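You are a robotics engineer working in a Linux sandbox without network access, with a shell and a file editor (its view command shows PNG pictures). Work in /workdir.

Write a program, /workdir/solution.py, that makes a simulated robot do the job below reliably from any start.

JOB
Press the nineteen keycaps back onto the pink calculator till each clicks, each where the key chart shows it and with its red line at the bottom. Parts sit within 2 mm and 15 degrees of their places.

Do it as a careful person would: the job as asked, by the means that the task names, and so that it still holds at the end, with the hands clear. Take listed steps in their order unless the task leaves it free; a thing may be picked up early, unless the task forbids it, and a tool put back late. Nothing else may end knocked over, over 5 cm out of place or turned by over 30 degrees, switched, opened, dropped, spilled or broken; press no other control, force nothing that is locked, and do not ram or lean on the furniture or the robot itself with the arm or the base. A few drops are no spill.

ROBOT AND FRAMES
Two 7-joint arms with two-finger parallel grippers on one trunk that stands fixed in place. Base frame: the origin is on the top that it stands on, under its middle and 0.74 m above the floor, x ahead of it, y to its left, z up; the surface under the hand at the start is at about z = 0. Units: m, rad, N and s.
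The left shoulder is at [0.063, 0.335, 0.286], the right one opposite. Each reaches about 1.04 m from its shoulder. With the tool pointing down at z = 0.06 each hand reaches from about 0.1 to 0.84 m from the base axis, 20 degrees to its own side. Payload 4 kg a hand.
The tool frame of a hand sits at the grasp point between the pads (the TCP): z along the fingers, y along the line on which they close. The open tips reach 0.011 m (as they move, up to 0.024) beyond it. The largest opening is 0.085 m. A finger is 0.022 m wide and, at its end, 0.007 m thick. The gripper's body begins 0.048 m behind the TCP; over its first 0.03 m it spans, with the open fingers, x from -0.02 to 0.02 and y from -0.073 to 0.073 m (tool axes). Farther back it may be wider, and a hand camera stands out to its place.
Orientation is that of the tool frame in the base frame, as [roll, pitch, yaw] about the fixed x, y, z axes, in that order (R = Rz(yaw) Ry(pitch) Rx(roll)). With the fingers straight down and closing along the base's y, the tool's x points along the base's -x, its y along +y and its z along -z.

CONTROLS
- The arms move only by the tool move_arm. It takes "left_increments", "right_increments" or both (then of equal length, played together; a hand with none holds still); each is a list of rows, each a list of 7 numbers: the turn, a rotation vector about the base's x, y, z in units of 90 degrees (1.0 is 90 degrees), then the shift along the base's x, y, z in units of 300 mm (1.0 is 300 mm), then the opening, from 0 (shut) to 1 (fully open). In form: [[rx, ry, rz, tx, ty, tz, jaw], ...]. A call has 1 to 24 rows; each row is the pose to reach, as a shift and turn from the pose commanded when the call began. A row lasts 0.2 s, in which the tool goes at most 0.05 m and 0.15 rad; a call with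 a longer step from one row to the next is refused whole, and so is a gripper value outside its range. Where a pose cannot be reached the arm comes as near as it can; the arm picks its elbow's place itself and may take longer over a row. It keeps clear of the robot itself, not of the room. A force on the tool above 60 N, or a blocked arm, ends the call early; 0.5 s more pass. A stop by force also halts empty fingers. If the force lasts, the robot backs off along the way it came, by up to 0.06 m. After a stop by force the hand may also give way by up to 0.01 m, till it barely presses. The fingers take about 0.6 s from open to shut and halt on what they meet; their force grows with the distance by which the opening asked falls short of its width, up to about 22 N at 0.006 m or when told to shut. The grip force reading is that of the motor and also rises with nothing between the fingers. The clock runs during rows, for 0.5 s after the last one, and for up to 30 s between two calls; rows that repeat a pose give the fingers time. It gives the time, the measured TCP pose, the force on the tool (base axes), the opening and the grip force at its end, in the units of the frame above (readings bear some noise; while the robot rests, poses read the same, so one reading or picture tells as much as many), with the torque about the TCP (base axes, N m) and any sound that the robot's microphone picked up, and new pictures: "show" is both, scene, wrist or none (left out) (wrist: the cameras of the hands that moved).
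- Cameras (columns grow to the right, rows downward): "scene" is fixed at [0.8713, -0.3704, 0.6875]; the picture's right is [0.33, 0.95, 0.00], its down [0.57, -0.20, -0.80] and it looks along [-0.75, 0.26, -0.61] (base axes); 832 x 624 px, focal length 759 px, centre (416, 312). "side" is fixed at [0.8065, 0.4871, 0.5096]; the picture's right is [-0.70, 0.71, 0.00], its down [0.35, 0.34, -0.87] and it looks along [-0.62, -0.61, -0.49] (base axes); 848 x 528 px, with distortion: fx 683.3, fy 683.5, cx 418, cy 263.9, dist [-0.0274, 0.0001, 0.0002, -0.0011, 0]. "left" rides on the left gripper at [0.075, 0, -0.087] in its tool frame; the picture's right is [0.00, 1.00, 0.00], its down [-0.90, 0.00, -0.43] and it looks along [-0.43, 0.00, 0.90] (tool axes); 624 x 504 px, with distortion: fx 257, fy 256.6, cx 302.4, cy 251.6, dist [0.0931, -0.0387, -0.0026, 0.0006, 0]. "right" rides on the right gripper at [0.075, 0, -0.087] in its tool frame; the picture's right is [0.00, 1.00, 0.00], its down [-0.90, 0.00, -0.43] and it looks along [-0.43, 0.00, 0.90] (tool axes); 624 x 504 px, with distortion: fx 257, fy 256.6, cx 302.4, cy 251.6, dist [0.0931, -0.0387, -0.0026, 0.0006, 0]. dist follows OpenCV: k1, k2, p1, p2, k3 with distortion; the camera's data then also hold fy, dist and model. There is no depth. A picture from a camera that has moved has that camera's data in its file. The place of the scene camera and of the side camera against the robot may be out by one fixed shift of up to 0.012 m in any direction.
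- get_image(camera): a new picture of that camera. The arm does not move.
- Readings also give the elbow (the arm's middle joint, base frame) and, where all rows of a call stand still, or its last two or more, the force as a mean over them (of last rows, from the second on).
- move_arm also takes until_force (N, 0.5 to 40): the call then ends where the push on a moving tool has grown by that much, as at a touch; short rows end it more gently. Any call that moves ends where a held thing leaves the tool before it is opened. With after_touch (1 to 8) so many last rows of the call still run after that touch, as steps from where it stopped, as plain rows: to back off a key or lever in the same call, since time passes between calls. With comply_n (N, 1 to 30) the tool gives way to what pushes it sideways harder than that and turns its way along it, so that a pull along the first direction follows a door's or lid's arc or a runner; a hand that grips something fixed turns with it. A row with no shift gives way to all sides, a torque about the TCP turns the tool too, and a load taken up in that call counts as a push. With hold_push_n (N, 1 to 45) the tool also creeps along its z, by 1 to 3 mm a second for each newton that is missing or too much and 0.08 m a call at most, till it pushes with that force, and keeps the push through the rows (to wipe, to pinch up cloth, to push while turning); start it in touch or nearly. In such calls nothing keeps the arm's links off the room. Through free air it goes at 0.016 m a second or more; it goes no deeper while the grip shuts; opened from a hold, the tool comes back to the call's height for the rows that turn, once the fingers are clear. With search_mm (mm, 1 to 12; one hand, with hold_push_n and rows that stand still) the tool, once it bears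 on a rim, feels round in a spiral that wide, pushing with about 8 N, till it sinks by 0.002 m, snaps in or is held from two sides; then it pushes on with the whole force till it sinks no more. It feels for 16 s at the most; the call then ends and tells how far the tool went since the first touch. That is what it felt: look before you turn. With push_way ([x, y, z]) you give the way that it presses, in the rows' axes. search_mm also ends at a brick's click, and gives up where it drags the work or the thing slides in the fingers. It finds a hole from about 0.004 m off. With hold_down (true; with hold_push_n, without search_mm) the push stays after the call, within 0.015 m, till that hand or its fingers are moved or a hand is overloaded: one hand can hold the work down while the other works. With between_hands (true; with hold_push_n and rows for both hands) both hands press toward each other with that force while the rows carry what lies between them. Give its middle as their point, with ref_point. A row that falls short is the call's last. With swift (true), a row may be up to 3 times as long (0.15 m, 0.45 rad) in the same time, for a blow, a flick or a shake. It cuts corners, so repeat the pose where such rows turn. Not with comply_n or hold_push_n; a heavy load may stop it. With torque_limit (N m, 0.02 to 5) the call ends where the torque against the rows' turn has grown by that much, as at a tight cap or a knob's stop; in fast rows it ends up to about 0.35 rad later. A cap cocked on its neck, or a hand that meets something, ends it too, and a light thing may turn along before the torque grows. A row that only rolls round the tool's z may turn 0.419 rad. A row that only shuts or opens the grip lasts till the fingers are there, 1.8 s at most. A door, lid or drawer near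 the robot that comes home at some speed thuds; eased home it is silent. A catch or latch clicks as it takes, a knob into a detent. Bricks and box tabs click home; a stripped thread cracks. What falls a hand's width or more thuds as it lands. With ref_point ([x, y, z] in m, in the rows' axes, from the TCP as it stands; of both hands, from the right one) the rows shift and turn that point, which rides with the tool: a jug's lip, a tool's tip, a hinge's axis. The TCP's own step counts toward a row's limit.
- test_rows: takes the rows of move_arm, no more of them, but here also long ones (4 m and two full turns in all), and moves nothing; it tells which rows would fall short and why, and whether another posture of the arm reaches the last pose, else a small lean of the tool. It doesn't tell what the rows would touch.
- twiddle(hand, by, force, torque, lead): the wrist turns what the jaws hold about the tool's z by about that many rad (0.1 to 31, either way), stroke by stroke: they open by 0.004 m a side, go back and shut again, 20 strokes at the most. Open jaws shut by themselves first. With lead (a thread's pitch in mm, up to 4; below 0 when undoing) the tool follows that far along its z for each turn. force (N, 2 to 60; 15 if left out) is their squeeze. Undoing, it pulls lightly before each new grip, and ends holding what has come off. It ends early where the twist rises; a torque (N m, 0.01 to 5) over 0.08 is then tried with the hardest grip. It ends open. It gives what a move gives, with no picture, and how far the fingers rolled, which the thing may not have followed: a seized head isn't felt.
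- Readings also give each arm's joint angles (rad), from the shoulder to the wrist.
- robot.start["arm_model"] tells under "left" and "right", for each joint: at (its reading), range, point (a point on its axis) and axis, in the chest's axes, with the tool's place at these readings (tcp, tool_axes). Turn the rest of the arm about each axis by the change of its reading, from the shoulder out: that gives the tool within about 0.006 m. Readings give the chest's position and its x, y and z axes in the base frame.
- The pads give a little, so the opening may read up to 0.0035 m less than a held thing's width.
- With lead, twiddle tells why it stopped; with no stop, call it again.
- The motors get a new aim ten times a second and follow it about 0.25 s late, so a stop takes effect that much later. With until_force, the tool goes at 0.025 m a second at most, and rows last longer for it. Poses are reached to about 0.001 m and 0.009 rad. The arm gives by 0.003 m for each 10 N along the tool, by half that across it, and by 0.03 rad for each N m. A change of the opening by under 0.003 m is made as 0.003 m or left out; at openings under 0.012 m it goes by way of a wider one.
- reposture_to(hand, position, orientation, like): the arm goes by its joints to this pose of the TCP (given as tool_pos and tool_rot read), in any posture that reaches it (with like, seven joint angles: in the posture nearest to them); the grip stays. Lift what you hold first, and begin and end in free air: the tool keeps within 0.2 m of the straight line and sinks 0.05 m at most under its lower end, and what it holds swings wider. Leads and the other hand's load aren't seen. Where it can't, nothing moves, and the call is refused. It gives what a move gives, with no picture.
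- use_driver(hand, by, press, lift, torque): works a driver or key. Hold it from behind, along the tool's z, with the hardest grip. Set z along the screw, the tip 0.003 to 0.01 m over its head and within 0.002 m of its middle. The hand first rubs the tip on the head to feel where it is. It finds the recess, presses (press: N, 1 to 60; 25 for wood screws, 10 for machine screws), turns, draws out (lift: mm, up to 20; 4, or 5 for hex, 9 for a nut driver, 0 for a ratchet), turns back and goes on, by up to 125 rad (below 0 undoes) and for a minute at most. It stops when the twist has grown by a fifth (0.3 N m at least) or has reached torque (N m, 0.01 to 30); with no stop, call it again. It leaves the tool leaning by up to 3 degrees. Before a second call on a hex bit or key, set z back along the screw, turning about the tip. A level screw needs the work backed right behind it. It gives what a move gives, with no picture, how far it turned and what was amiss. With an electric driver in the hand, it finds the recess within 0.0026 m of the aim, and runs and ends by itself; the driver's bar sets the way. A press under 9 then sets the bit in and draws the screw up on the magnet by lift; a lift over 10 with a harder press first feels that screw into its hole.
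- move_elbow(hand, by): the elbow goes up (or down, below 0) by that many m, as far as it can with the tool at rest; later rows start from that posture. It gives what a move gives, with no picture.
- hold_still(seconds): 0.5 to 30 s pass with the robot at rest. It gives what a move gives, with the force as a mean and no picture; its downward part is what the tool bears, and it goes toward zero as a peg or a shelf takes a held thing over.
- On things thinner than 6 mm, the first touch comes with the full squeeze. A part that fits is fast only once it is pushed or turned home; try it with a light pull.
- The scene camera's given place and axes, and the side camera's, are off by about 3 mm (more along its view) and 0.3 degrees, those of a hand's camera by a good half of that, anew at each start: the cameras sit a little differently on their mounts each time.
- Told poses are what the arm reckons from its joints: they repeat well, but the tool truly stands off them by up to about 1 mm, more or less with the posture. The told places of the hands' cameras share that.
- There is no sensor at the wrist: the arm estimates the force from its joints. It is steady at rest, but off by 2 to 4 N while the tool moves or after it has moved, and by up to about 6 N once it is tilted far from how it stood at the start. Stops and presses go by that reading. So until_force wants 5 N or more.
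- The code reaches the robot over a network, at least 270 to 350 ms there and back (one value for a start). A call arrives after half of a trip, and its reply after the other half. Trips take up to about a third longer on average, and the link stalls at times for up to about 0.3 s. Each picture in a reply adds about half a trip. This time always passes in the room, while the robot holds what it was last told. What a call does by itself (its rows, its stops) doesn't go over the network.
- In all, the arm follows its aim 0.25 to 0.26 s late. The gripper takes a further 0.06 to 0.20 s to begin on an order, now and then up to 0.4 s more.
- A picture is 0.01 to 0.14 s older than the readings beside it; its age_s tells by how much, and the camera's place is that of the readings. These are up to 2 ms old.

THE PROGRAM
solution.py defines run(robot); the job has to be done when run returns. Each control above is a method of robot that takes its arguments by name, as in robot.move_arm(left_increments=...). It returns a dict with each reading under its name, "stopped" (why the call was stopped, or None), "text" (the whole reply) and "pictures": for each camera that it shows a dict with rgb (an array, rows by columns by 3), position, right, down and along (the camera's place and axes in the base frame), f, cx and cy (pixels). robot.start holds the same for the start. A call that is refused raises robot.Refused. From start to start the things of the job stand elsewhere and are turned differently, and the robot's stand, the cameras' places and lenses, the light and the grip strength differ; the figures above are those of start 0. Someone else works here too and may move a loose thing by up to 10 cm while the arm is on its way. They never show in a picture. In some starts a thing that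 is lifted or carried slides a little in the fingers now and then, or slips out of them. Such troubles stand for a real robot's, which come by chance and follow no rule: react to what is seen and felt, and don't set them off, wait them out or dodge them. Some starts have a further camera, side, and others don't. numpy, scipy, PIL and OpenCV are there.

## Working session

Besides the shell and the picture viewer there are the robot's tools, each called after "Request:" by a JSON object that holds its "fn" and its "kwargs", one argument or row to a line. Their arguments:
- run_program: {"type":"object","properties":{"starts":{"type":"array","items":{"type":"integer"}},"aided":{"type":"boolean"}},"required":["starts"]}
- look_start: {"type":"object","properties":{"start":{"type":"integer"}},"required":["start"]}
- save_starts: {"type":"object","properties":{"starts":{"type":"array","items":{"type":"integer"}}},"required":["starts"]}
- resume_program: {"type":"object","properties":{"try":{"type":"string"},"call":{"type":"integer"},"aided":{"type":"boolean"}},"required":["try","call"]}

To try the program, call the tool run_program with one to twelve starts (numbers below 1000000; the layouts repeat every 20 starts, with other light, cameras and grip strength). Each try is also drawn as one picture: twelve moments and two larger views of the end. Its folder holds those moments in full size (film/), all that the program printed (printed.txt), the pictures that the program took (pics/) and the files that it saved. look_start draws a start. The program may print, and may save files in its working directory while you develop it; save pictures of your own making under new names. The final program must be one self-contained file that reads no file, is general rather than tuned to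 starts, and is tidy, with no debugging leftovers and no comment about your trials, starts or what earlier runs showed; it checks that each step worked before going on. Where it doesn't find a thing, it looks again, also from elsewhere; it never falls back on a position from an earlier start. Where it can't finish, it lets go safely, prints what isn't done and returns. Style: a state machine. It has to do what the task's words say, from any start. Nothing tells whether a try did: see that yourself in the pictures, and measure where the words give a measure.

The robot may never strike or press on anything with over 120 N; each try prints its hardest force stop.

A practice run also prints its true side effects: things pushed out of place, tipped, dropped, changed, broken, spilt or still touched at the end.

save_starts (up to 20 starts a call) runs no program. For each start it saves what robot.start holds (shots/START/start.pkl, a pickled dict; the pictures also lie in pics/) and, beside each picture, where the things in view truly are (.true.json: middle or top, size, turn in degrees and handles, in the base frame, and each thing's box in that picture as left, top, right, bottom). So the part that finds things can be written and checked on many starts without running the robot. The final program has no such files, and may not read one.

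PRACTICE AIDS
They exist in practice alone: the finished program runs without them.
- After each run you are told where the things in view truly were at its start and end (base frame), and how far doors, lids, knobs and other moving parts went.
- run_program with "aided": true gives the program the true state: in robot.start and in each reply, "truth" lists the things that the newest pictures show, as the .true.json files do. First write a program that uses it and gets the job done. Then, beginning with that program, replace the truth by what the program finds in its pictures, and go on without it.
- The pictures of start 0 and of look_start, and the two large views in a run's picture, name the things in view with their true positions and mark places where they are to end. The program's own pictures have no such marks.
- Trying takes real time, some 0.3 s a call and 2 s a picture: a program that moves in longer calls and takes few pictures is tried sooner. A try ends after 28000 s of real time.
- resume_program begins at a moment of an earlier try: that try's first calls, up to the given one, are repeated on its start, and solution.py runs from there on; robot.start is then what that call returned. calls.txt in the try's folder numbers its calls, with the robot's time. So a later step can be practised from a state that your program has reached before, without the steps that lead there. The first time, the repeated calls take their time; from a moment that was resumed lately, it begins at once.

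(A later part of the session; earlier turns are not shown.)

Request:
{"fn": "run_program", "kwargs": {
  "starts": [80,81,82,83,84,85,86,87,88,89,90,91]
}}

```text
start 80: the program ran to its end; ended at 604 s after 368 calls; force stops 0; side effects: none; picture: runs/032_start80/film.png
truly, at the start (base frame, m): desk calculator middle [0.254, -0.029, 0.018], turned -95.0 degrees; keycap middle [0.237, -0.142, 0.006], turned -101.0 degrees; keycap middle [0.282, 0.098, 0.006], turned -113.0 degrees; keycap middle [0.213, 0.142, 0.006], turned -74.0 degrees; keycap middle [0.34, -0.147, 0.006], turned -93.0 degrees; keycap middle [0.236, 0.212, 0.006], turned -41.0 degrees; keycap middle [0.229, 0.087, 0.006], turned -115.0 degrees; keycap middle [0.225, 0.305, 0.006], turned -147.0 degrees; keycap middle [0.23, -0.199, 0.006], turned -55.0 degrees; keycap middle [0.349, 0.084, 0.006], turned -178.0 degrees; keycap middle [0.343, 0.13, 0.006], turned -84.0 degrees; keycap middle [0.261, 0.148, 0.006], turned 44.0 degrees; keycap middle [0.215, -0.25, 0.006], turned -87.0 degrees; keycap middle [0.31, 0.234, 0.006], turned -81.0 degrees; keycap middle [0.346, -0.241, 0.006], turned -33.0 degrees; keycap middle [0.302, -0.145, 0.006], turned -103.0 degrees
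truly, at the end (base frame, m): desk calculator middle [0.254, -0.027, 0.018], turned -95.0 degrees; keycap middle [0.275, -0.001, 0.026], turned -96.0 degrees; keycap middle [0.272, -0.028, 0.026], turned -95.0 degrees; keycap middle [0.27, -0.055, 0.026], turned -95.0 degrees; keycap middle [0.268, -0.082, 0.026], turned -93.0 degrees; keycap middle [0.25, 0.028, 0.026], turned -96.0 degrees; keycap middle [0.248, 0.001, 0.026], turned -95.0 degrees; keycap middle [0.246, -0.026, 0.026], turned -96.0 degrees; keycap middle [0.243, -0.053, 0.026], turned -96.0 degrees; keycap middle [0.241, -0.08, 0.026], turned -94.0 degrees; keycap middle [0.223, 0.03, 0.026], turned -96.0 degrees; keycap middle [0.221, 0.003, 0.026], turned -96.0 degrees; keycap middle [0.219, -0.024, 0.026], turned -94.0 degrees; keycap middle [0.216, -0.051, 0.026], turned -94.0 degrees; keycap middle [0.214, -0.078, 0.026], turned -97.0 degrees; keycap middle [0.196, 0.032, 0.026], turned -97.0 degrees
All caps have clicked home and match the chart.

start 81: the program ran to its end; ended at 642 s after 415 calls; force stops 0; side effects: none; picture: runs/032_start81/film.png
truly, at the start (base frame, m): desk calculator middle [0.23, 0.03, 0.018], turned -90.0 degrees; keycap middle [0.162, -0.097, 0.006], turned 173.0 degrees; keycap middle [0.228, 0.15, 0.006], turned -122.0 degrees; keycap middle [0.277, 0.222, 0.006], turned -91.0 degrees; keycap middle [0.283, -0.086, 0.006], turned -140.0 degrees; keycap middle [0.239, 0.294, 0.006], turned 102.0 degrees; keycap middle [0.166, 0.158, 0.006], turned -109.0 degrees; keycap middle [0.198, 0.345, 0.006], turned -44.0 degrees; keycap middle [0.169, -0.168, 0.006], turned -48.0 degrees; keycap middle [0.275, 0.15, 0.006], turned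 88.0 degrees; keycap middle [0.316, 0.189, 0.006], turned -90.0 degrees; keycap middle [0.155, 0.231, 0.006], turned -92.0 degrees; keycap middle [0.165, -0.216, 0.006], turned -57.0 degrees; keycap middle [0.232, 0.23, 0.006], turned -86.0 degrees; keycap middle [0.273, -0.183, 0.006], turned 53.0 degrees; keycap middle [0.272, -0.136, 0.006], turned -110.0 degrees
truly, at the end (base frame, m): desk calculator middle [0.231, 0.026, 0.018], turned -87.0 degrees; keycap middle [0.249, 0.054, 0.026], turned -87.0 degrees; keycap middle [0.25, 0.027, 0.026], turned -87.0 degrees; keycap middle [0.252, 0.0, 0.026], turned -85.0 degrees; keycap middle [0.253, -0.027, 0.026], turned -86.0 degrees; keycap middle [0.22, 0.08, 0.026], turned -86.0 degrees; keycap middle [0.222, 0.053, 0.026], turned -86.0 degrees; keycap middle [0.223, 0.026, 0.026], turned -87.0 degrees; keycap middle [0.225, -0.001, 0.026], turned -86.0 degrees; keycap middle [0.227, -0.028, 0.026], turned -88.0 degrees; keycap middle [0.193, 0.078, 0.026], turned -88.0 degrees; keycap middle [0.195, 0.051, 0.026], turned -87.0 degrees; keycap middle [0.196, 0.024, 0.026], turned -86.0 degrees; keycap middle [0.198, -0.003, 0.026], turned -88.0 degrees; keycap middle [0.2, -0.03, 0.026], turned -87.0 degrees; keycap middle [0.166, 0.076, 0.026], turned -86.0 degrees
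All caps have clicked home and match the chart.

start 82: the program ran to its end; ended at 641 s after 382 calls; force stops 0; side effects: none; picture: runs/032_start82/film.png
truly, at the start (base frame, m): desk calculator middle [0.196, 0.021, 0.018], turned -92.0 degrees; keycap middle [0.163, -0.092, 0.006], turned -106.0 degrees; keycap middle [0.231, 0.128, 0.006], turned -121.0 degrees; keycap middle [0.176, 0.19, 0.006], turned -83.0 degrees; keycap middle [0.287, -0.088, 0.006], turned -89.0 degrees; keycap middle [0.157, 0.255, 0.006], turned -131.0 degrees; keycap middle [0.168, 0.147, 0.006], turned -90.0 degrees; keycap middle [0.157, 0.375, 0.006], turned -65.0 degrees; keycap middle [0.162, -0.154, 0.006], turned 89.0 degrees; keycap middle [0.287, 0.16, 0.006], turned -72.0 degrees; keycap middle [0.272, 0.209, 0.006], turned 3.0 degrees; keycap middle [0.213, 0.189, 0.006], turned -87.0 degrees; keycap middle [0.173, -0.208, 0.006], turned -58.0 degrees; keycap middle [0.314, 0.321, 0.006], turned -93.0 degrees; keycap middle [0.295, -0.219, 0.006], turned -113.0 degrees; keycap middle [0.228, -0.091, 0.006], turned -107.0 degrees
truly, at the end (base frame, m): desk calculator middle [0.197, 0.021, 0.018], turned -93.0 degrees; keycap middle [0.217, 0.047, 0.026], turned -91.0 degrees; keycap middle [0.216, 0.02, 0.026], turned -91.0 degrees; keycap middle [0.214, -0.007, 0.026], turned -91.0 degrees; keycap middle [0.213, -0.034, 0.026], turned -94.0 degrees; keycap middle [0.191, 0.075, 0.026], turned -92.0 degrees; keycap middle [0.19, 0.048, 0.026], turned -93.0 degrees; keycap middle [0.189, 0.021, 0.026], turned -92.0 degrees; keycap middle [0.187, -0.006, 0.026], turned -92.0 degrees; keycap middle [0.186, -0.033, 0.026], turned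 -93.0 degrees; keycap middle [0.164, 0.076, 0.026], turned -92.0 degrees; keycap middle [0.163, 0.049, 0.026], turned -92.0 degrees; keycap middle [0.162, 0.022, 0.026], turned -94.0 degrees; keycap middle [0.16, -0.005, 0.026], turned -92.0 degrees; keycap middle [0.159, -0.031, 0.026], turned -90.0 degrees; keycap middle [0.137, 0.078, 0.026], turned -91.0 degrees
All caps have clicked home and match the chart.

start 83: the program ran to its end; ended at 605 s after 382 calls; force stops 0; side effects: none; picture: runs/032_start83/film.png
truly, at the start (base frame, m): desk calculator middle [0.23, 0.03, 0.018], turned -90.0 degrees; keycap middle [0.175, -0.079, 0.006], turned -100.0 degrees; keycap middle [0.234, 0.148, 0.006], turned -113.0 degrees; keycap middle [0.266, 0.244, 0.006], turned -79.0 degrees; keycap middle [0.286, -0.094, 0.006], turned 175.0 degrees; keycap middle [0.247, 0.286, 0.006], turned -88.0 degrees; keycap middle [0.172, 0.169, 0.006], turned -116.0 degrees; keycap middle [0.193, 0.405, 0.006], turned -59.0 degrees; keycap middle [0.18, -0.125, 0.006], turned -69.0 degrees; keycap middle [0.285, 0.133, 0.006], turned -71.0 degrees; keycap middle [0.29, 0.184, 0.006], turned -12.0 degrees; keycap middle [0.182, 0.244, 0.006], turned -87.0 degrees; keycap middle [0.188, -0.174, 0.006], turned -20.0 degrees; keycap middle [0.286, 0.377, 0.006], turned 115.0 degrees; keycap middle [0.306, -0.195, 0.006], turned -63.0 degrees; keycap middle [0.223, -0.098, 0.006], turned -120.0 degrees
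truly, at the end (base frame, m): desk calculator middle [0.23, 0.029, 0.018], turned -90.0 degrees; keycap middle [0.249, 0.057, 0.026], turned -89.0 degrees; keycap middle [0.249, 0.03, 0.026], turned -89.0 degrees; keycap middle [0.249, 0.003, 0.026], turned -89.0 degrees; keycap middle [0.249, -0.024, 0.026], turned -90.0 degrees; keycap middle [0.222, 0.083, 0.026], turned -91.0 degrees; keycap middle [0.222, 0.056, 0.026], turned -90.0 degrees; keycap middle [0.222, 0.029, 0.026], turned -91.0 degrees; keycap middle [0.222, 0.002, 0.026], turned -90.0 degrees; keycap middle [0.222, -0.025, 0.026], turned -91.0 degrees; keycap middle [0.195, 0.083, 0.026], turned -90.0 degrees; keycap middle [0.195, 0.056, 0.026], turned -92.0 degrees; keycap middle [0.195, 0.029, 0.026], turned -90.0 degrees; keycap middle [0.195, 0.002, 0.026], turned -90.0 degrees; keycap middle [0.195, -0.025, 0.026], turned -88.0 degrees; keycap middle [0.168, 0.083, 0.026], turned -91.0 degrees
All caps have clicked home and match the chart.

start 84: the program ran to its end; ended at 616 s after 381 calls; force stops 0; side effects: none; picture: runs/032_start84/film.png
truly, at the start (base frame, m): desk calculator middle [0.213, 0.029, 0.018], turned -91.0 degrees; keycap middle [0.175, -0.097, 0.006], turned -99.0 degrees; keycap middle [0.27, 0.184, 0.006], turned -133.0 degrees; keycap middle [0.177, 0.25, 0.006], turned -98.0 degrees; keycap middle [0.292, -0.08, 0.006], turned -92.0 degrees; keycap middle [0.236, 0.324, 0.006], turned -157.0 degrees; keycap middle [0.16, 0.157, 0.006], turned -141.0 degrees; keycap middle [0.179, 0.357, 0.006], turned -107.0 degrees; keycap middle [0.177, -0.176, 0.006], turned -54.0 degrees; keycap middle [0.212, 0.148, 0.006], turned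 25.0 degrees; keycap middle [0.316, 0.203, 0.006], turned -140.0 degrees; keycap middle [0.201, 0.188, 0.006], turned -79.0 degrees; keycap middle [0.183, -0.221, 0.006], turned 7.0 degrees; keycap middle [0.233, 0.278, 0.006], turned -100.0 degrees; keycap middle [0.329, -0.191, 0.006], turned -119.0 degrees; keycap middle [0.232, -0.083, 0.006], turned 63.0 degrees
truly, at the end (base frame, m): desk calculator middle [0.213, 0.029, 0.018], turned -91.0 degrees; keycap middle [0.232, 0.055, 0.026], turned -92.0 degrees; keycap middle [0.232, 0.028, 0.026], turned -92.0 degrees; keycap middle [0.231, 0.001, 0.026], turned -93.0 degrees; keycap middle [0.23, -0.026, 0.026], turned -92.0 degrees; keycap middle [0.206, 0.083, 0.026], turned -90.0 degrees; keycap middle [0.205, 0.056, 0.026], turned -93.0 degrees; keycap middle [0.205, 0.029, 0.026], turned -91.0 degrees; keycap middle [0.204, 0.002, 0.026], turned -91.0 degrees; keycap middle [0.203, -0.025, 0.026], turned -91.0 degrees; keycap middle [0.179, 0.084, 0.026], turned -90.0 degrees; keycap middle [0.178, 0.057, 0.026], turned -92.0 degrees; keycap middle [0.178, 0.03, 0.026], turned -92.0 degrees; keycap middle [0.177, 0.003, 0.026], turned -91.0 degrees; keycap middle [0.176, -0.024, 0.026], turned -90.0 degrees; keycap middle [0.152, 0.084, 0.026], turned -90.0 degrees
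All caps have clicked home and match the chart.

start 85: the program ran to its end; ended at 705 s after 415 calls; force stops 0; side effects: none; picture: runs/032_start85/film.png
truly, at the start (base frame, m): desk calculator middle [0.274, -0.133, 0.018], turned -91.0 degrees; keycap middle [0.217, -0.257, 0.006], turned -175.0 degrees; keycap middle [0.296, 0.006, 0.006], turned -143.0 degrees; keycap middle [0.214, 0.048, 0.006], turned -115.0 degrees; keycap middle [0.304, -0.248, 0.006], turned -85.0 degrees; keycap middle [0.222, 0.109, 0.006], turned -103.0 degrees; keycap middle [0.219, 0.005, 0.006], turned -168.0 degrees; keycap middle [0.338, 0.184, 0.006], turned -24.0 degrees; keycap middle [0.348, -0.252, 0.006], turned -55.0 degrees; keycap middle [0.344, 0.017, 0.006], turned -166.0 degrees; keycap middle [0.33, 0.106, 0.006], turned -79.0 degrees; keycap middle [0.269, 0.052, 0.006], turned -61.0 degrees; keycap middle [0.219, -0.32, 0.006], turned -28.0 degrees; keycap middle [0.213, 0.17, 0.006], turned 4.0 degrees; keycap middle [0.336, -0.405, 0.006], turned 99.0 degrees; keycap middle [0.258, -0.246, 0.006], turned 7.0 degrees
truly, at the end (base frame, m): desk calculator middle [0.273, -0.135, 0.018], turned -92.0 degrees; keycap middle [0.293, -0.108, 0.026], turned -92.0 degrees; keycap middle [0.292, -0.135, 0.026], turned -92.0 degrees; keycap middle [0.291, -0.162, 0.026], turned -92.0 degrees; keycap middle [0.29, -0.189, 0.026], turned -91.0 degrees; keycap middle [0.266, -0.081, 0.026], turned -91.0 degrees; keycap middle [0.266, -0.108, 0.026], turned -91.0 degrees; keycap middle [0.265, -0.135, 0.026], turned -92.0 degrees; keycap middle [0.264, -0.162, 0.026], turned -91.0 degrees; keycap middle [0.263, -0.189, 0.026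], turned -91.0 degrees; keycap middle [0.239, -0.08, 0.026], turned -90.0 degrees; keycap middle [0.239, -0.107, 0.026], turned -91.0 degrees; keycap middle [0.238, -0.134, 0.026], turned -96.0 degrees; keycap middle [0.237, -0.161, 0.026], turned -92.0 degrees; keycap middle [0.236, -0.188, 0.026], turned -91.0 degrees; keycap middle [0.212, -0.079, 0.026], turned -91.0 degrees
All caps have clicked home and match the chart.

start 86: the program ran to its end; ended at 592 s after 368 calls; force stops 0; side effects: none; picture: runs/032_start86/film.png
truly, at the start (base frame, m): desk calculator middle [0.28, -0.02, 0.018], turned -90.0 degrees; keycap middle [0.226, -0.151, 0.006], turned -87.0 degrees; keycap middle [0.295, 0.088, 0.006], turned 137.0 degrees; keycap middle [0.239, 0.142, 0.006], turned -91.0 degrees; keycap middle [0.331, -0.145, 0.006], turned 91.0 degrees; keycap middle [0.212, 0.215, 0.006], turned 151.0 degrees; keycap middle [0.208, 0.094, 0.006], turned -109.0 degrees; keycap middle [0.29, 0.305, 0.006], turned -92.0 degrees; keycap middle [0.224, -0.194, 0.006], turned -70.0 degrees; keycap middle [0.368, 0.125, 0.006], turned -83.0 degrees; keycap middle [0.349, 0.197, 0.006], turned -126.0 degrees; keycap middle [0.278, 0.133, 0.006], turned -106.0 degrees; keycap middle [0.212, -0.263, 0.006], turned 36.0 degrees; keycap middle [0.296, 0.236, 0.006], turned -77.0 degrees; keycap middle [0.379, -0.243, 0.006], turned 165.0 degrees; keycap middle [0.289, -0.139, 0.006], turned -114.0 degrees
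truly, at the end (base frame, m): desk calculator middle [0.28, -0.022, 0.018], turned -89.0 degrees; keycap middle [0.298, 0.005, 0.026], turned -89.0 degrees; keycap middle [0.299, -0.022, 0.026], turned -89.0 degrees; keycap middle [0.299, -0.049, 0.026], turned -89.0 degrees; keycap middle [0.3, -0.076, 0.026], turned -89.0 degrees; keycap middle [0.271, 0.032, 0.026], turned -89.0 degrees; keycap middle [0.271, 0.005, 0.026], turned -89.0 degrees; keycap middle [0.272, -0.022, 0.026], turned -90.0 degrees; keycap middle [0.272, -0.049, 0.026], turned -90.0 degrees; keycap middle [0.273, -0.076, 0.026], turned -88.0 degrees; keycap middle [0.244, 0.032, 0.026], turned -89.0 degrees; keycap middle [0.244, 0.005, 0.026], turned -89.0 degrees; keycap middle [0.245, -0.022, 0.026], turned -89.0 degrees; keycap middle [0.245, -0.049, 0.026], turned -90.0 degrees; keycap middle [0.246, -0.076, 0.026], turned -90.0 degrees; keycap middle [0.217, 0.031, 0.026], turned -89.0 degrees
All caps have clicked home and match the chart.

start 87: the program ran to its end; ended at 703 s after 415 calls; force stops 0; side effects: none; picture: runs/032_start87/film.png
truly, at the start (base frame, m): desk calculator middle [0.211, 0.017, 0.018], turned -90.0 degrees; keycap middle [0.188, -0.099, 0.006], turned -83.0 degrees; keycap middle [0.235, 0.135, 0.006], turned -134.0 degrees; keycap middle [0.269, 0.258, 0.006], turned -54.0 degrees; keycap middle [0.301, -0.108, 0.006], turned -107.0 degrees; keycap middle [0.165, 0.221, 0.006], turned -36.0 degrees; keycap middle [0.158, 0.134, 0.006], turned -113.0 degrees; keycap middle [0.258, 0.356, 0.006], turned 127.0 degrees; keycap middle [0.186, -0.176, 0.006], turned -56.0 degrees; keycap middle [0.286, 0.143, 0.006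], turned -3.0 degrees; keycap middle [0.29, 0.188, 0.006], turned 102.0 degrees; keycap middle [0.251, 0.214, 0.006], turned -91.0 degrees; keycap middle [0.168, -0.219, 0.006], turned -150.0 degrees; keycap middle [0.194, 0.262, 0.006], turned -96.0 degrees; keycap middle [0.319, -0.218, 0.006], turned -94.0 degrees; keycap middle [0.239, -0.102, 0.006], turned -105.0 degrees
truly, at the end (base frame, m): desk calculator middle [0.214, 0.023, 0.018], turned -91.0 degrees; keycap middle [0.233, 0.05, 0.026], turned -92.0 degrees; keycap middle [0.233, 0.023, 0.026], turned -90.0 degrees; keycap middle [0.232, -0.004, 0.026], turned -95.0 degrees; keycap middle [0.231, -0.031, 0.026], turned -91.0 degrees; keycap middle [0.207, 0.077, 0.026], turned -91.0 degrees; keycap middle [0.206, 0.05, 0.026], turned -90.0 degrees; keycap middle [0.206, 0.023, 0.026], turned -91.0 degrees; keycap middle [0.205, -0.004, 0.026], turned -91.0 degrees; keycap middle [0.204, -0.031, 0.026], turned -90.0 degrees; keycap middle [0.18, 0.078, 0.026], turned -91.0 degrees; keycap middle [0.179, 0.051, 0.026], turned -92.0 degrees; keycap middle [0.179, 0.024, 0.026], turned -90.0 degrees; keycap middle [0.178, -0.003, 0.026], turned -92.0 degrees; keycap middle [0.177, -0.03, 0.026], turned -90.0 degrees; keycap middle [0.153, 0.078, 0.026], turned -93.0 degrees
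All caps have clicked home and match the chart.

start 88: the program ran to its end; ended at 724 s after 430 calls; force stops 0; side effects: none; picture: runs/032_start88/film.png
truly, at the start (base frame, m): desk calculator middle [0.231, -0.02, 0.018], turned -91.0 degrees; keycap middle [0.173, -0.151, 0.006], turned -74.0 degrees; keycap middle [0.222, 0.092, 0.006], turned -117.0 degrees; keycap middle [0.155, 0.143, 0.006], turned -97.0 degrees; keycap middle [0.275, -0.168, 0.006], turned 168.0 degrees; keycap middle [0.207, 0.196, 0.006], turned -101.0 degrees; keycap middle [0.159, 0.091, 0.006], turned 160.0 degrees; keycap middle [0.179, 0.287, 0.006], turned -6.0 degrees; keycap middle [0.182, -0.196, 0.006], turned -55.0 degrees; keycap middle [0.262, 0.094, 0.006], turned 100.0 degrees; keycap middle [0.274, 0.155, 0.006], turned -83.0 degrees; keycap middle [0.214, 0.146, 0.006], turned -72.0 degrees; keycap middle [0.173, -0.281, 0.006], turned -104.0 degrees; keycap middle [0.238, 0.29, 0.006], turned 177.0 degrees; keycap middle [0.272, -0.241, 0.006], turned -123.0 degrees; keycap middle [0.222, -0.131, 0.006], turned -160.0 degrees
truly, at the end (base frame, m): desk calculator middle [0.231, -0.02, 0.018], turned -90.0 degrees; keycap middle [0.25, 0.007, 0.026], turned -89.0 degrees; keycap middle [0.25, -0.02, 0.026], turned -90.0 degrees; keycap middle [0.25, -0.047, 0.026], turned -90.0 degrees; keycap middle [0.25, -0.074, 0.026], turned -90.0 degrees; keycap middle [0.224, 0.034, 0.026], turned -91.0 degrees; keycap middle [0.223, 0.007, 0.026], turned -91.0 degrees; keycap middle [0.223, -0.02, 0.026], turned -91.0 degrees; keycap middle [0.223, -0.047, 0.026], turned -92.0 degrees; keycap middle [0.223, -0.074, 0.026], turned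 -90.0 degrees; keycap middle [0.197, 0.034, 0.026], turned -91.0 degrees; keycap middle [0.196, 0.007, 0.026], turned -93.0 degrees; keycap middle [0.196, -0.02, 0.026], turned -89.0 degrees; keycap middle [0.196, -0.047, 0.026], turned -91.0 degrees; keycap middle [0.196, -0.074, 0.026], turned -90.0 degrees; keycap middle [0.17, 0.034, 0.026], turned -89.0 degrees
A cap has slipped out of the fingers and is looked for.
A cap has slipped out of the fingers and is looked for.
All caps have clicked home and match the chart.

start 89: the program ran to its end; ended at 1392 s after 719 calls; force stops 0; side effects: none; picture: runs/032_start89/film.png
truly, at the start (base frame, m): desk calculator middle [0.222, 0.02, 0.018], turned -87.0 degrees; keycap middle [0.162, -0.087, 0.006], turned -93.0 degrees; keycap middle [0.242, 0.164, 0.006], turned -100.0 degrees; keycap middle [0.183, 0.202, 0.006], turned -85.0 degrees; keycap middle [0.288, -0.123, 0.006], turned -98.0 degrees; keycap middle [0.28, 0.217, 0.006], turned 16.0 degrees; keycap middle [0.198, 0.161, 0.006], turned -103.0 degrees; keycap middle [0.182, 0.325, 0.006], turned -117.0 degrees; keycap middle [0.155, -0.138, 0.006], turned -32.0 degrees; keycap middle [0.286, 0.127, 0.006], turned 64.0 degrees; keycap middle [0.325, 0.205, 0.006], turned -30.0 degrees; keycap middle [0.226, 0.209, 0.006], turned -90.0 degrees; keycap middle [0.179, -0.212, 0.006], turned -53.0 degrees; keycap middle [0.214, 0.261, 0.006], turned -72.0 degrees; keycap middle [0.318, -0.164, 0.006], turned -107.0 degrees; keycap middle [0.242, -0.099, 0.006], turned -107.0 degrees
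truly, at the end (base frame, m): desk calculator middle [0.221, 0.018, 0.018], turned -87.0 degrees; keycap middle [0.239, 0.046, 0.026], turned -86.0 degrees; keycap middle [0.24, 0.019, 0.026], turned -86.0 degrees; keycap middle [0.242, -0.008, 0.026], turned -88.0 degrees; keycap middle [0.243, -0.035, 0.026], turned -86.0 degrees; keycap middle [0.21, 0.072, 0.026], turned -86.0 degrees; keycap middle [0.212, 0.045, 0.026], turned -86.0 degrees; keycap middle [0.213, 0.018, 0.026], turned -87.0 degrees; keycap middle [0.215, -0.009, 0.026], turned -85.0 degrees; keycap middle [0.216, -0.036, 0.026], turned -88.0 degrees; keycap middle [0.183, 0.07, 0.026], turned -85.0 degrees; keycap middle [0.185, 0.043, 0.026], turned -86.0 degrees; keycap middle [0.186, 0.016, 0.026], turned -87.0 degrees; keycap middle [0.188, -0.011, 0.026], turned -89.0 degrees; keycap middle [0.189, -0.038, 0.026], turned -87.0 degrees; keycap middle [0.156, 0.069, 0.026], turned -88.0 degrees
A cap has slipped out of the fingers and is looked for.
A cap has slipped out of the fingers and is looked for.
All caps have clicked home and match the chart.

start 90: the program ran to its end; ended at 708 s after 431 calls; force stops 0; side effects: none; picture: runs/032_start90/film.png
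truly, at the start (base frame, m): desk calculator middle [0.22, 0.032, 0.018], turned -90.0 degrees; keycap middle [0.287, -0.145, 0.006], turned -62.0 degrees; keycap middle [0.235, 0.149, 0.006], turned -130.0 degrees; keycap middle [0.191, 0.214, 0.006], turned -80.0 degrees; keycap middle [0.273, -0.096, 0.006], turned -93.0 degrees; keycap middle [0.157, 0.264, 0.006], turned -119.0 degrees; keycap middle [0.155, 0.155, 0.006], turned -106.0 degrees; keycap middle [0.232, 0.319, 0.006], turned 115.0 degrees; keycap middle [0.179, -0.136, 0.006], turned -61.0 degrees; keycap middle [0.29, 0.158, 0.006], turned -54.0 degrees; keycap middle [0.28, 0.209, 0.006], turned -85.0 degrees; keycap middle [0.23, 0.197, 0.006], turned -88.0 degrees; keycap middle [0.21, -0.198, 0.006], turned -70.0 degrees; keycap middle [0.318, 0.248, 0.006], turned 176.0 degrees; keycap middle [0.323, -0.215, 0.006], turned -90.0 degrees; keycap middle [0.224, -0.102, 0.006], turned -95.0 degrees
truly, at the end (base frame, m): desk calculator middle [0.219, 0.032, 0.018], turned -91.0 degrees; keycap middle [0.238, 0.059, 0.026], turned -90.0 degrees; keycap middle [0.238, 0.032, 0.026], turned -90.0 degrees; keycap middle [0.238, 0.005, 0.026], turned -91.0 degrees; keycap middle [0.238, -0.022, 0.026], turned -90.0 degrees; keycap middle [0.212, 0.086, 0.026], turned -91.0 degrees; keycap middle [0.211, 0.059, 0.026], turned -88.0 degrees; keycap middle [0.211, 0.032, 0.026], turned -91.0 degrees; keycap middle [0.211, 0.005, 0.026], turned -89.0 degrees; keycap middle [0.211, -0.022, 0.026], turned -91.0 degrees; keycap middle [0.185, 0.087, 0.026], turned -91.0 degrees; keycap middle [0.184, 0.06, 0.026], turned -90.0 degrees; keycap middle [0.184, 0.033, 0.026], turned -90.0 degrees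; keycap middle [0.184, 0.006, 0.026], turned -90.0 degrees; keycap middle [0.184, -0.021, 0.026], turned -92.0 degrees; keycap middle [0.158, 0.087, 0.026], turned -89.0 degrees
A cap has slipped out of the fingers and is looked for.
A cap has slipped out of the fingers and is looked for.
All caps have clicked home and match the chart.

start 91: the program ran to its end; ended at 618 s after 370 calls; force stops 0; side effects: none; picture: runs/032_start91/film.png
truly, at the start (base frame, m): desk calculator middle [0.23, 0.03, 0.018], turned -90.0 degrees; keycap middle [0.167, -0.089, 0.006], turned -94.0 degrees; keycap middle [0.237, 0.142, 0.006], turned -28.0 degrees; keycap middle [0.18, 0.202, 0.006], turned -93.0 degrees; keycap middle [0.289, -0.083, 0.006], turned 165.0 degrees; keycap middle [0.167, 0.275, 0.006], turned -124.0 degrees; keycap middle [0.161, 0.149, 0.006], turned -95.0 degrees; keycap middle [0.224, 0.367, 0.006], turned 153.0 degrees; keycap middle [0.158, -0.169, 0.006], turned -67.0 degrees; keycap middle [0.296, 0.134, 0.006], turned 161.0 degrees; keycap middle [0.32, 0.219, 0.006], turned -106.0 degrees; keycap middle [0.247, 0.2, 0.006], turned -71.0 degrees; keycap middle [0.191, -0.221, 0.006], turned 179.0 degrees; keycap middle [0.241, 0.274, 0.006], turned -100.0 degrees; keycap middle [0.298, -0.187, 0.006], turned 134.0 degrees; keycap middle [0.206, -0.082, 0.006], turned -84.0 degrees
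truly, at the end (base frame, m): desk calculator middle [0.229, 0.032, 0.018], turned -91.0 degrees; keycap middle [0.249, 0.059, 0.026], turned -91.0 degrees; keycap middle [0.248, 0.032, 0.026], turned -90.0 degrees; keycap middle [0.248, 0.005, 0.026], turned -90.0 degrees; keycap middle [0.248, -0.022, 0.026], turned -92.0 degrees; keycap middle [0.222, 0.086, 0.026], turned -90.0 degrees; keycap middle [0.222, 0.059, 0.026], turned -89.0 degrees; keycap middle [0.221, 0.032, 0.026], turned -91.0 degrees; keycap middle [0.221, 0.005, 0.026], turned -93.0 degrees; keycap middle [0.221, -0.022, 0.026], turned -91.0 degrees; keycap middle [0.195, 0.086, 0.026], turned -90.0 degrees; keycap middle [0.195, 0.059, 0.026], turned -91.0 degrees; keycap middle [0.194, 0.032, 0.026], turned -90.0 degrees; keycap middle [0.194, 0.005, 0.026], turned -90.0 degrees; keycap middle [0.194, -0.022, 0.026], turned -91.0 degrees; keycap middle [0.168, 0.087, 0.026], turned -90.0 degrees
All caps have clicked home and match the chart.
```

```bash
cd /workdir; cp solution.py work/solution_032.py; python3 work/odd.py 032_start89 75 | cut -c1-150; python3 - <<'EOF'
import glob,re,numpy as np
S=[];D=[]
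for p in glob.glob('/workdir/runs/032*/debug.txt'):
    for l in open(p):
        if ' settle ' in l: S.append([float(x) for x in re.findall(r'-?\d+\.\d*',l.split('|')[0].split('settle')[1])])
        if ' down [' in l: D.append([float(x) for x in re.findall(r'-?\d+\.\d*',l.split('|')[0].split('down')[1])])
S=np.array(S);D=np.array(D);print(len(S),S.mean(0).round(3),S.std(0).round(3),np.percentile(abs(S),99,axis=0),abs(S).max(0));print(D.mean(0),D.std(0),abs(D).max(0))
EOF
```

```text
== 032_start89 103
 79.0 l carry>dropped | #17 [156.3 69.2 48.3] tw4.73 op0.0 key 15 D 18 1 stopped in row 6 (left hand): the held thing left the tool; the commanded pos
 80.2 l dropped>examine | #17 [156.5 69. 75.7] tw4.73 op0.0 key 15 D 18 1
 90.6 l strays 3 [([115.0, 64.0, 6.0], [0.01, -0.01, -1.0], 0.83)] | #20 [180.5 76. 75.4] tw1.40 op30.1 key 15 D 18 1
 90.6 l examine>choose | #20 [180.5 76. 75.4] tw1.40 op30.1 key 15 D 18 1
 90.6 l choose>examine | #20 [180.5 76. 75.4] tw1.40 op30.1 key 15 D 18 1
 104.2 l strays 3 [([115.0, 63.0, 7.0], [-0.12, 0.16, -0.98], 0.67), ([331.0, -120.0, 10.0], [-0.45, 0.28, -0.85], 0.66)] | #23 [174. 11.4 75.3] tw4.6
 104.2 l examine>choose | #23 [174. 11.4 75.3] tw4.64 op30.1 key 15 D 18 1
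 104.2 l choose>examine | #23 [174. 11.4 75.3] tw4.64 op30.1 key 15 D 18 1
 118.8 l strays 3 [] | #26 [ 354. -113.6 74.9] tw1.26 op30.1 key 15 D 18 1
 118.8 l examine>choose | #26 [ 354. -113.6 74.9] tw1.26 op30.1 key 15 D 18 1
 118.8 l choose>rescue | #26 [ 354. -113.6 74.9] tw1.26 op30.1 key None R 18 1
 137.4 l rescue>set_down | #27 [139.5 65.6 65.8] tw4.48 ln-0.50 op19.5 key None R 18 1
 148.4 l choose>examine | #29 [ 239.9 -105.6 47.9] tw5.37 op24.3 key None R 18 1
 159.4 l strays 3 [([241.0, 62.0, 36.0], [0.09, -0.05, 1.0], 0.91), ([244.0, -98.0, 6.0], [0.04, 0.01, -1.0], 0.73)] | #32 [252.4 -83.5 75. ] tw2.19 o
 159.4 l examine>choose | #32 [252.4 -83.5 75. ] tw2.19 op30.4 key None R 18 1
 159.4 l choose>examine | #32 [252.4 -83.5 75. ] tw2.19 op30.4 key None R 18 1
 176.5 l strays 3 [([243.0, -96.0, 7.0], [0.05, -0.01, -1.0], 0.4)] | #35 [217. 67.5 75.2] tw3.92 op30.4 key None R 18 1
 176.5 l examine>choose | #35 [217. 67.5 75.2] tw3.92 op30.4 key None R 18 1
 176.5 l choose>rescue | #35 [217. 67.5 75.2] tw3.92 op30.4 key None R 18 1
 190.4 l rescue>set_down | #36 [270.3 -89.6 66.7] tw4.57 ln-0.50 op19.5 key None R 18 1
 201.3 l choose>examine | #38 [ 240. -102.8 48.1] tw5.37 op25.0 key None R 18 1
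 212.6 l strays 3 [([245.0, -97.0, 6.0], [0.06, 0.03, -1.0], 0.74)] | #41 [253.9 -81.1 75.1] tw2.18 op29.4 key None R 18 1
 212.6 l examine>choose | #41 [253.9 -81.1 75.1] tw2.18 op29.4 key None R 18 1
 212.6 l choose>rescue | #41 [253.9 -81.1 75.1] tw2.18 op29.4 key None R 18 1
 229.0 l rescue>set_down | #42 [270.9 -88.4 65.8] tw4.57 ln-0.50 op19.8 key None R 18 1
 241.2 l choose>examine | #44 [218. -97.2 47.8] tw4.36 ln0.50 op24.3 key None R 18 1
 253.1 l strays 3 [([256.0, -92.0, 6.0], [0.06, 0.04, -1.0], 0.68)] | #47 [265.5 -97.7 74.5] tw1.13 op30.4 key None R 18 1
 253.1 l examine>choose | #47 [265.5 -97.7 74.5] tw1.13 op30.4 key None R 18 1
 253.1 l choose>rescue | #47 [265.5 -97.7 74.5] tw1.13 op30.4 key None R 18 1
 267.1 l rescue>set_down | #48 [229.4 -99.8 66.3] tw1.51 ln-0.50 op19.8 key None R 18 1
 279.7 l choose>examine | #50 [243.3 -83.6 47.9] tw2.73 ln0.25 op24.3 key None R 18 1
 294.3 l strays 3 [([241.0, -108.0, 6.0], [0.06, -0.04, -1.0], 0.68)] | #53 [218.8 -94. 75.2] tw4.36 op30.4 key None R 18 1
 294.3 l examine>choose | #53 [218.8 -94. 75.2] tw4.36 op30.4 key None R 18 1
 294.3 l choose>rescue | #53 [218.8 -94. 75.2] tw4.36 op30.4 key None R 18 1
 307.5 l rescue>set_down | #54 [ 267.7 -112.9 65.8] tw4.07 ln-0.50 op19.5 key None R 18 1
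 319.8 l choose>examine | #56 [218.8 -98.3 48.1] tw4.36 ln0.50 op25.0 key None R 18 1
 332.1 l strays 3 [([252.0, -98.0, 6.0], [0.04, 0.05, -1.0], 0.67), ([275.0, 107.0, 31.0], [-0.12, -0.75, 0.66], 0.66), ([285.0, 130.0, 11.0], [-0.22,
 332.1 l examine>choose | #59 [265.7 -98.4 74.6] tw1.13 op29.4 key None R 18 1
 332.1 l choose>examine | #59 [265.7 -98.4 74.6] tw1.13 op29.4 key None R 18 1
 347.3 l strays 3 [] | #62 [251.5 99.8 74.6] tw4.30 op29.4 key None R 18 1
 347.3 l examine>choose | #62 [251.5 99.8 74.6] tw4.30 op29.4 key None R 18 1
 347.3 l choose>examine | #62 [251.5 99.8 74.6] tw4.30 op29.4 key None R 18 1
 364.7 l strays 3 [] | #65 [279.1 154. 74.9] tw2.53 op29.4 key None R 18 1
 364.7 l examine>choose | #65 [279.1 154. 74.9] tw2.53 op29.4 key None R 18 1
 364.7 l choose>rescue | #65 [279.1 154. 74.9] tw2.53 op29.4 key None R 18 1
 381.1 l rescue>set_down | #66 [224.5 -99.6 65.5] tw1.27 ln-0.50 op19.5 key None R 18 1
 394.3 l choose>examine | #68 [243.2 -84.3 48.1] tw2.74 ln0.25 op25.0 key None R 18 1
 409.4 l strays 3 [([244.0, -105.0, 6.0], [0.04, 0.02, -1.0], 0.71)] | #71 [218.5 -94.2 74.7] tw4.37 op29.4 key None R 18 1
 409.4 l examine>choose | #71 [218.5 -94.2 74.7] tw4.37 op29.4 key None R 18 1
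 409.4 l choose>rescue | #71 [218.5 -94.2 74.7] tw4.37 op29.4 key None R 18 1
 423.1 l rescue>set_down | #72 [ 270.9 -103.8 66.3] tw4.32 ln-0.50 op19.8 key None R 18 1
 435.4 l choose>examine | #74 [218. -98.4 48.1] tw4.37 ln0.50 op25.0 key None R 18 1
 447.6 l strays 3 [([256.0, -93.0, 7.0], [0.11, 0.11, -0.99], 0.7)] | #77 [264.9 -97.8 74.5] tw1.14 op29.4 key None R 18 1
 447.6 l examine>choose | #77 [264.9 -97.8 74.5] tw1.14 op29.4 key None R 18 1
 447.6 l choose>rescue | #77 [264.9 -97.8 74.5] tw1.14 op29.4 key None R 18 1
 468.1 l rescue>set_down | #78 [262.2 -81.2 65.5] tw5.36 ln-0.25 op19.5 key None R 18 1
 478.1 l choose>examine | #80 [ 241.8 -100.4 48.2] tw5.37 op25.0 key None R 18 1
 490.1 l strays 3 [([244.0, -99.0, 6.0], [0.04, 0.01, -1.0], 0.76)] | #83 [254.2 -78.7 74.7] tw2.19 op29.4 key None R 18 1
 490.1 l examine>choose | #83 [254.2 -78.7 74.7] tw2.19 op29.4 key None R 18 1
 490.1 l choose>rescue | #83 [254.2 -78.7 74.7] tw2.19 op29.4 key None R 18 1
 507.9 l rescue>set_down | #84 [269.6 -89.8 66.1] tw4.58 ln-0.50 op19.5 key None R 18 1
 518.9 l choose>examine | #86 [ 240.6 -102.9 48.5] tw5.38 op25.0 key None R 18 1
 530.5 l strays 3 [([244.0, -97.0, 6.0], [0.02, 0.0, -1.0], 0.73)] | #89 [252.4 -80.9 75.1] tw2.19 op29.4 key None R 18 1
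 530.5 l examine>choose | #89 [252.4 -80.9 75.1] tw2.19 op29.4 key None R 18 1
 530.5 l choose>rescue | #89 [252.4 -80.9 75.1] tw2.19 op29.4 key None R 18 1
 546.5 l rescue>set_down | #90 [216.3 -97.8 66.4] tw1.28 ln-0.50 op19.8 key None R 18 1
 557.4 l choose>examine | #92 [248.8 -98.4 48.3] tw1.17 op24.3 key None R 18 1
 569.4 l strays 3 [([242.0, -100.0, 6.0], [0.02, 0.03, -1.0], 0.67), ([277.0, 108.0, 29.0], [-0.17, -0.72, 0.68], 0.63), ([285.0, 130.0, 11.0], [-0.15
 569.4 l examine>choose | #95 [224.3 -98.1 75.1] tw4.36 op30.4 key None R 18 1
 569.4 l choose>rescue | #95 [224.3 -98.1 75.1] tw4.36 op30.4 key None R 18 1
 583.0 l rescue>set_down | #96 [264.9 -84.8 65.8] tw4.84 ln-0.50 op19.8 key None R 18 1
 593.9 l choose>examine | #98 [ 241.4 -103.7 47.8] tw5.38 op24.3 key None R 18 1
 605.3 l strays 3 [([240.0, 61.0, 36.0], [0.06, -0.01, 1.0], 0.91), ([249.0, -97.0, 6.0], [0.03, 0.02, -1.0], 0.75)] | #101 [254.4 -81.5 74.9] tw2.19 
 605.3 l examine>choose | #101 [254.4 -81.5 74.9] tw2.19 op30.4 key None R 18 1
 605.3 l choose>rescue | #101 [254.4 -81.5 74.9] tw2.19 op30.4 key None R 18 1
877 [-0.019  0.008 -0.009 -0.     0.     0.   ] [0.379 0.397 0.34  0.003 0.002 0.003] [0.9     1.      0.9     0.006   0.006   0.00724] [1.2   1.3   1.3   0.01  0.007 0.011]
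[-0.04416058  0.05218978 -0.16532847] [0.36002665 0.36047255 0.31519094] [1.1 1.3 1. ]
```

```bash
cd /workdir; python3 work/odd.py 032_start89 175 | tail -n +77 | grep -vE "examine>choose|choose>rescue" | cut -c1-125; for s in 80 81 82 83 84 85 86 87 88 90 91; do python3 work/odd.py 032_start$s 40 | grep -vE "final n=(19|20) wrong=\[\]|examine>choose|>examine"| cut -c1-120; done
```

```text
 620.5 l rescue>set_down | #102 [221.8 -98.7 65.7] tw1.27 ln-0.50 op19.5 key None R 18 1
 632.7 l choose>examine | #104 [242.6 -83.7 47.5] tw2.74 ln0.26 op25.0 key None R 18 1
 647.6 l strays 3 [([243.0, -101.0, 6.0], [0.01, -0.01, -1.0], 0.7)] | #107 [217.3 -94. 74.7] tw4.37 op29.4 key None R 18 1
 684.8 l rescue>set_down | #113 [269.4 -93.6 66. ] tw4.59 ln-0.50 op19.5 key None R 17 2
 699.3 l choose>examine | #115 [ 214. -146.9 48.1] tw4.41 ln0.90 op25.0 key None R 17 2
 712.1 l strays 3 [([235.0, -145.0, 10.0], [1.0, 0.02, 0.06], 0.64)] | #118 [ 259.9 -146.4 74.9] tw1.19 op29.4 key None R 17 
 729.9 l rescue>set_down | #119 [ 248.7 -144.7 66.7] tw4.40 ln-0.25 op19.8 key None R 17 2
 887.0 l carry>dropped | #149 [187.5 19.9 48.3] tw2.19 op0.0 key 12 S 12 7 stopped in row 7 (left hand): the held thing left 
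 888.3 l dropped>examine | #149 [187.9 19.4 75.4] tw2.19 op0.0 key 12 S 12 7
 902.1 l strays 3 [([207.0, 4.0, 24.0], [0.17, -0.29, -0.94], 0.93)] | #152 [165.8 32.8 75.2] tw3.86 op30.1 key 12 S 12 7
 914.2 l rescue>set_down | #153 [206.6 4.8 65.9] tw3.04 ln-0.25 op19.5 key None R 12 7
 927.9 l choose>examine | #155 [ 211.7 -145.6 48.1] tw4.41 ln0.90 op25.0 key None R 12 7
 940.7 l strays 3 [([144.0, 90.0, 11.0], [0.06, -0.02, 1.0], 1.14), ([166.0, 59.0, 36.0], [-0.13, -0.17, 0.98], 1.1), ([235.0
 940.7 l choose>examine | #158 [ 257.4 -146.1 74.9] tw1.19 op30.1 key None R 12 7
 956.4 l strays 3 [([237.0, -146.0, 10.0], [1.0, -0.08, 0.02], 0.67)] | #161 [210.5 30.3 75.2] tw4.52 op30.1 key None R 12 7
 970.7 l rescue>set_down | #162 [ 251.6 -145.2 66.4] tw4.39 ln-0.25 op19.8 key None R 12 7
1230.0 r fit True True -0.2 | #209 [286.5 126.2 48.2] tw0.97 op19.5 key 9 D 4 15
1230.0 r carry>set_down | #209 [286.5 126.2 48.2] tw0.97 op19.5 key 9 D 4 15
1386.3 final n=20 wrong=[] maxoff=0.4 maxturn=3
== 032_start80 2
== 032_start81 11
 280.1 l fit True True -0.2 | #57 [ 165.5 -216.4 48. ] tw4.53 op19.7 key 12 D 10 9
 280.1 l carry>set_down | #57 [ 165.5 -216.4 48. ] tw4.53 op19.7 key 12 D 10 9
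 302.5 l held 12 0.98 [ 0.9 -0. ] -13.4 | #62 [196.7 27.8 48.2] tw4.00 op19.9 key 12 D 10 9
 302.5 l line_up>carry | #62 [196.7 27.8 48.2] tw4.00 op19.9 key 12 D 10 9
 439.1 r approach>choose | #88 [224. 79.4 47.5] tw1.78 op0.0 key 7 D 6 14
 439.1 r approach>choose | #88 [224. 79.4 47.5] tw1.78 op0.0 key 7 D 6 14
 468.2 r approach>choose | #93 [194.5 51.7 48. ] tw3.28 op0.0 key 7 S 5 15
 468.2 r approach>choose | #93 [194.5 51.7 48. ] tw3.28 op0.0 key 7 S 5 15
 468.2 r approach>choose | #93 [194.5 51.7 48. ] tw3.28 op0.0 key 7 S 5 15
 468.2 r approach>choose | #93 [194.5 51.7 48. ] tw3.28 op0.0 key 7 S 5 15
== 032_start82 1
== 032_start83 2
 386.4 r held 14 0.83 [ 0.2 -0.3] -0.6 | #79 [ 305.8 -194.9 7.8] tw4.98 op20.1 key 14 S 6 13
== 032_start84 3
 402.6 r approach>choose | #82 [205.9 84. 48. ] tw4.90 op0.0 key 7 D 6 14
 402.6 r approach>choose | #82 [205.9 84. 48. ] tw4.90 op0.0 key 7 S 6 14
== 032_start85 4
 324.7 l press 0.005 False | #64 [ 211.1 -135.2 31.4] tw4.82 op0.0 key 17 D 11 8
 326.0 l press 0.008 True | #64 [ 211.3 -135. 30.7] tw4.82 op0.0 key 17 D 11 8 snap
 481.8 l down [-0.3 1.3 0.1] | #93 [221.1 108.6 3.6] tw4.37 op30.4 key 13 D 6 14
== 032_start86 2
 113.1 r approach>choose | #25 [239.6 142.2 48.3] tw2.98 op30.1 17 3
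== 032_start87 8
 124.8 l held 2 0.99 [0.2 0. ] 24.8 | #27 [228.1 16.1 47.7] tw5.78 op19.9 key 2 D 16 3
 124.8 l line_up>carry | #27 [228.1 16.1 47.7] tw5.78 op19.9 key 2 D 16 3
 206.8 l line_up>set_down | #43 [181.7 70.9 48.4] tw1.18 op19.9 key 10 D 13 6
 239.1 l line_up>set_down | #48 [193.8 67.1 47.6] tw0.91 op19.5 key 10 D 13 6
 267.7 l held 12 0.98 [ 0.9 -0.2] -14.1 | #53 [174.6 18.6 48.3] tw4.35 op19.9 key 12 D 13 6
 267.7 l line_up>carry | #53 [174.6 18.6 48.3] tw4.35 op19.9 key 12 D 13 6
 417.1 r held 5 0.98 [-1.4 0.1] 0.6 | #81 [164.5 221.4 3.8] tw2.55 op19.5 key 5 D 8 11
== 032_start88 19
 299.8 r held 19 0.99 [ 0.3 -0.3] 14.7 | #62 [168.7 -73. 48.5] tw4.31 op19.6 key 19 D 9 10
 299.8 r line_up>carry | #62 [168.7 -73. 48.5] tw4.31 op19.6 key 19 D 9 10
 424.2 l carry>dropped | #86 [ 186.7 -216.3 200.8] tw4.55 op0.0 key 12 S 5 14 stopped in row 6 (left hand): the held thi
 472.2 r approach>choose | #92 [ 403.7 -572. 330. ] tw1.00 op0.0 key 12 R 5 15
 560.4 l carry>dropped | #108 [213.3 -74.8 48.7] tw3.14 op0.0 key 8 S 2 17 stopped in row 4 (left hand): the held thing 
 575.8 l strays 3 [([199.0, -137.0, 10.0], [0.62, 0.78, -0.01], 0.9)] | #111 [189.3 -80.9 75.1] tw4.68 op30.0 key 8 S 2 
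 589.9 l strays 3 [([200.0, -137.0, 10.0], [0.63, 0.77, -0.01], 0.95)] | #114 [233.2 -12.7 74.7] tw1.38 op30.0 key 8 S 2
 604.4 l strays 3 [([158.0, 46.0, 47.0], [-0.89, -0.23, -0.39], 0.74), ([158.0, 61.0, 34.0], [-0.9, -0.37, -0.24], 0.7),
 604.4 l choose>rescue | #117 [ 175.2 -143.8 74.7] tw4.74 op30.0 key None R 2 17
 617.6 l rescue>set_down | #118 [ 199.7 -137.2 66.5] tw5.21 op19.9 key None R 2 17
== 032_start90 8
 407.2 r pick>dropped | #79 [175.3 324.4 46.4] tw1.48 op0.0 key 19 D 6 13 stopped in row 1 (right hand): the held thing 
 425.0 r carry>set_down | #82 [173.6 325. 47.9] tw1.74 op20.0 key 19 D 6 13
 448.2 r carry>dropped | #87 [186.6 172.2 48.5] tw1.41 op0.0 key 19 D 6 13 stopped in row 3 (right hand): the held thing
== 032_start91 2
```

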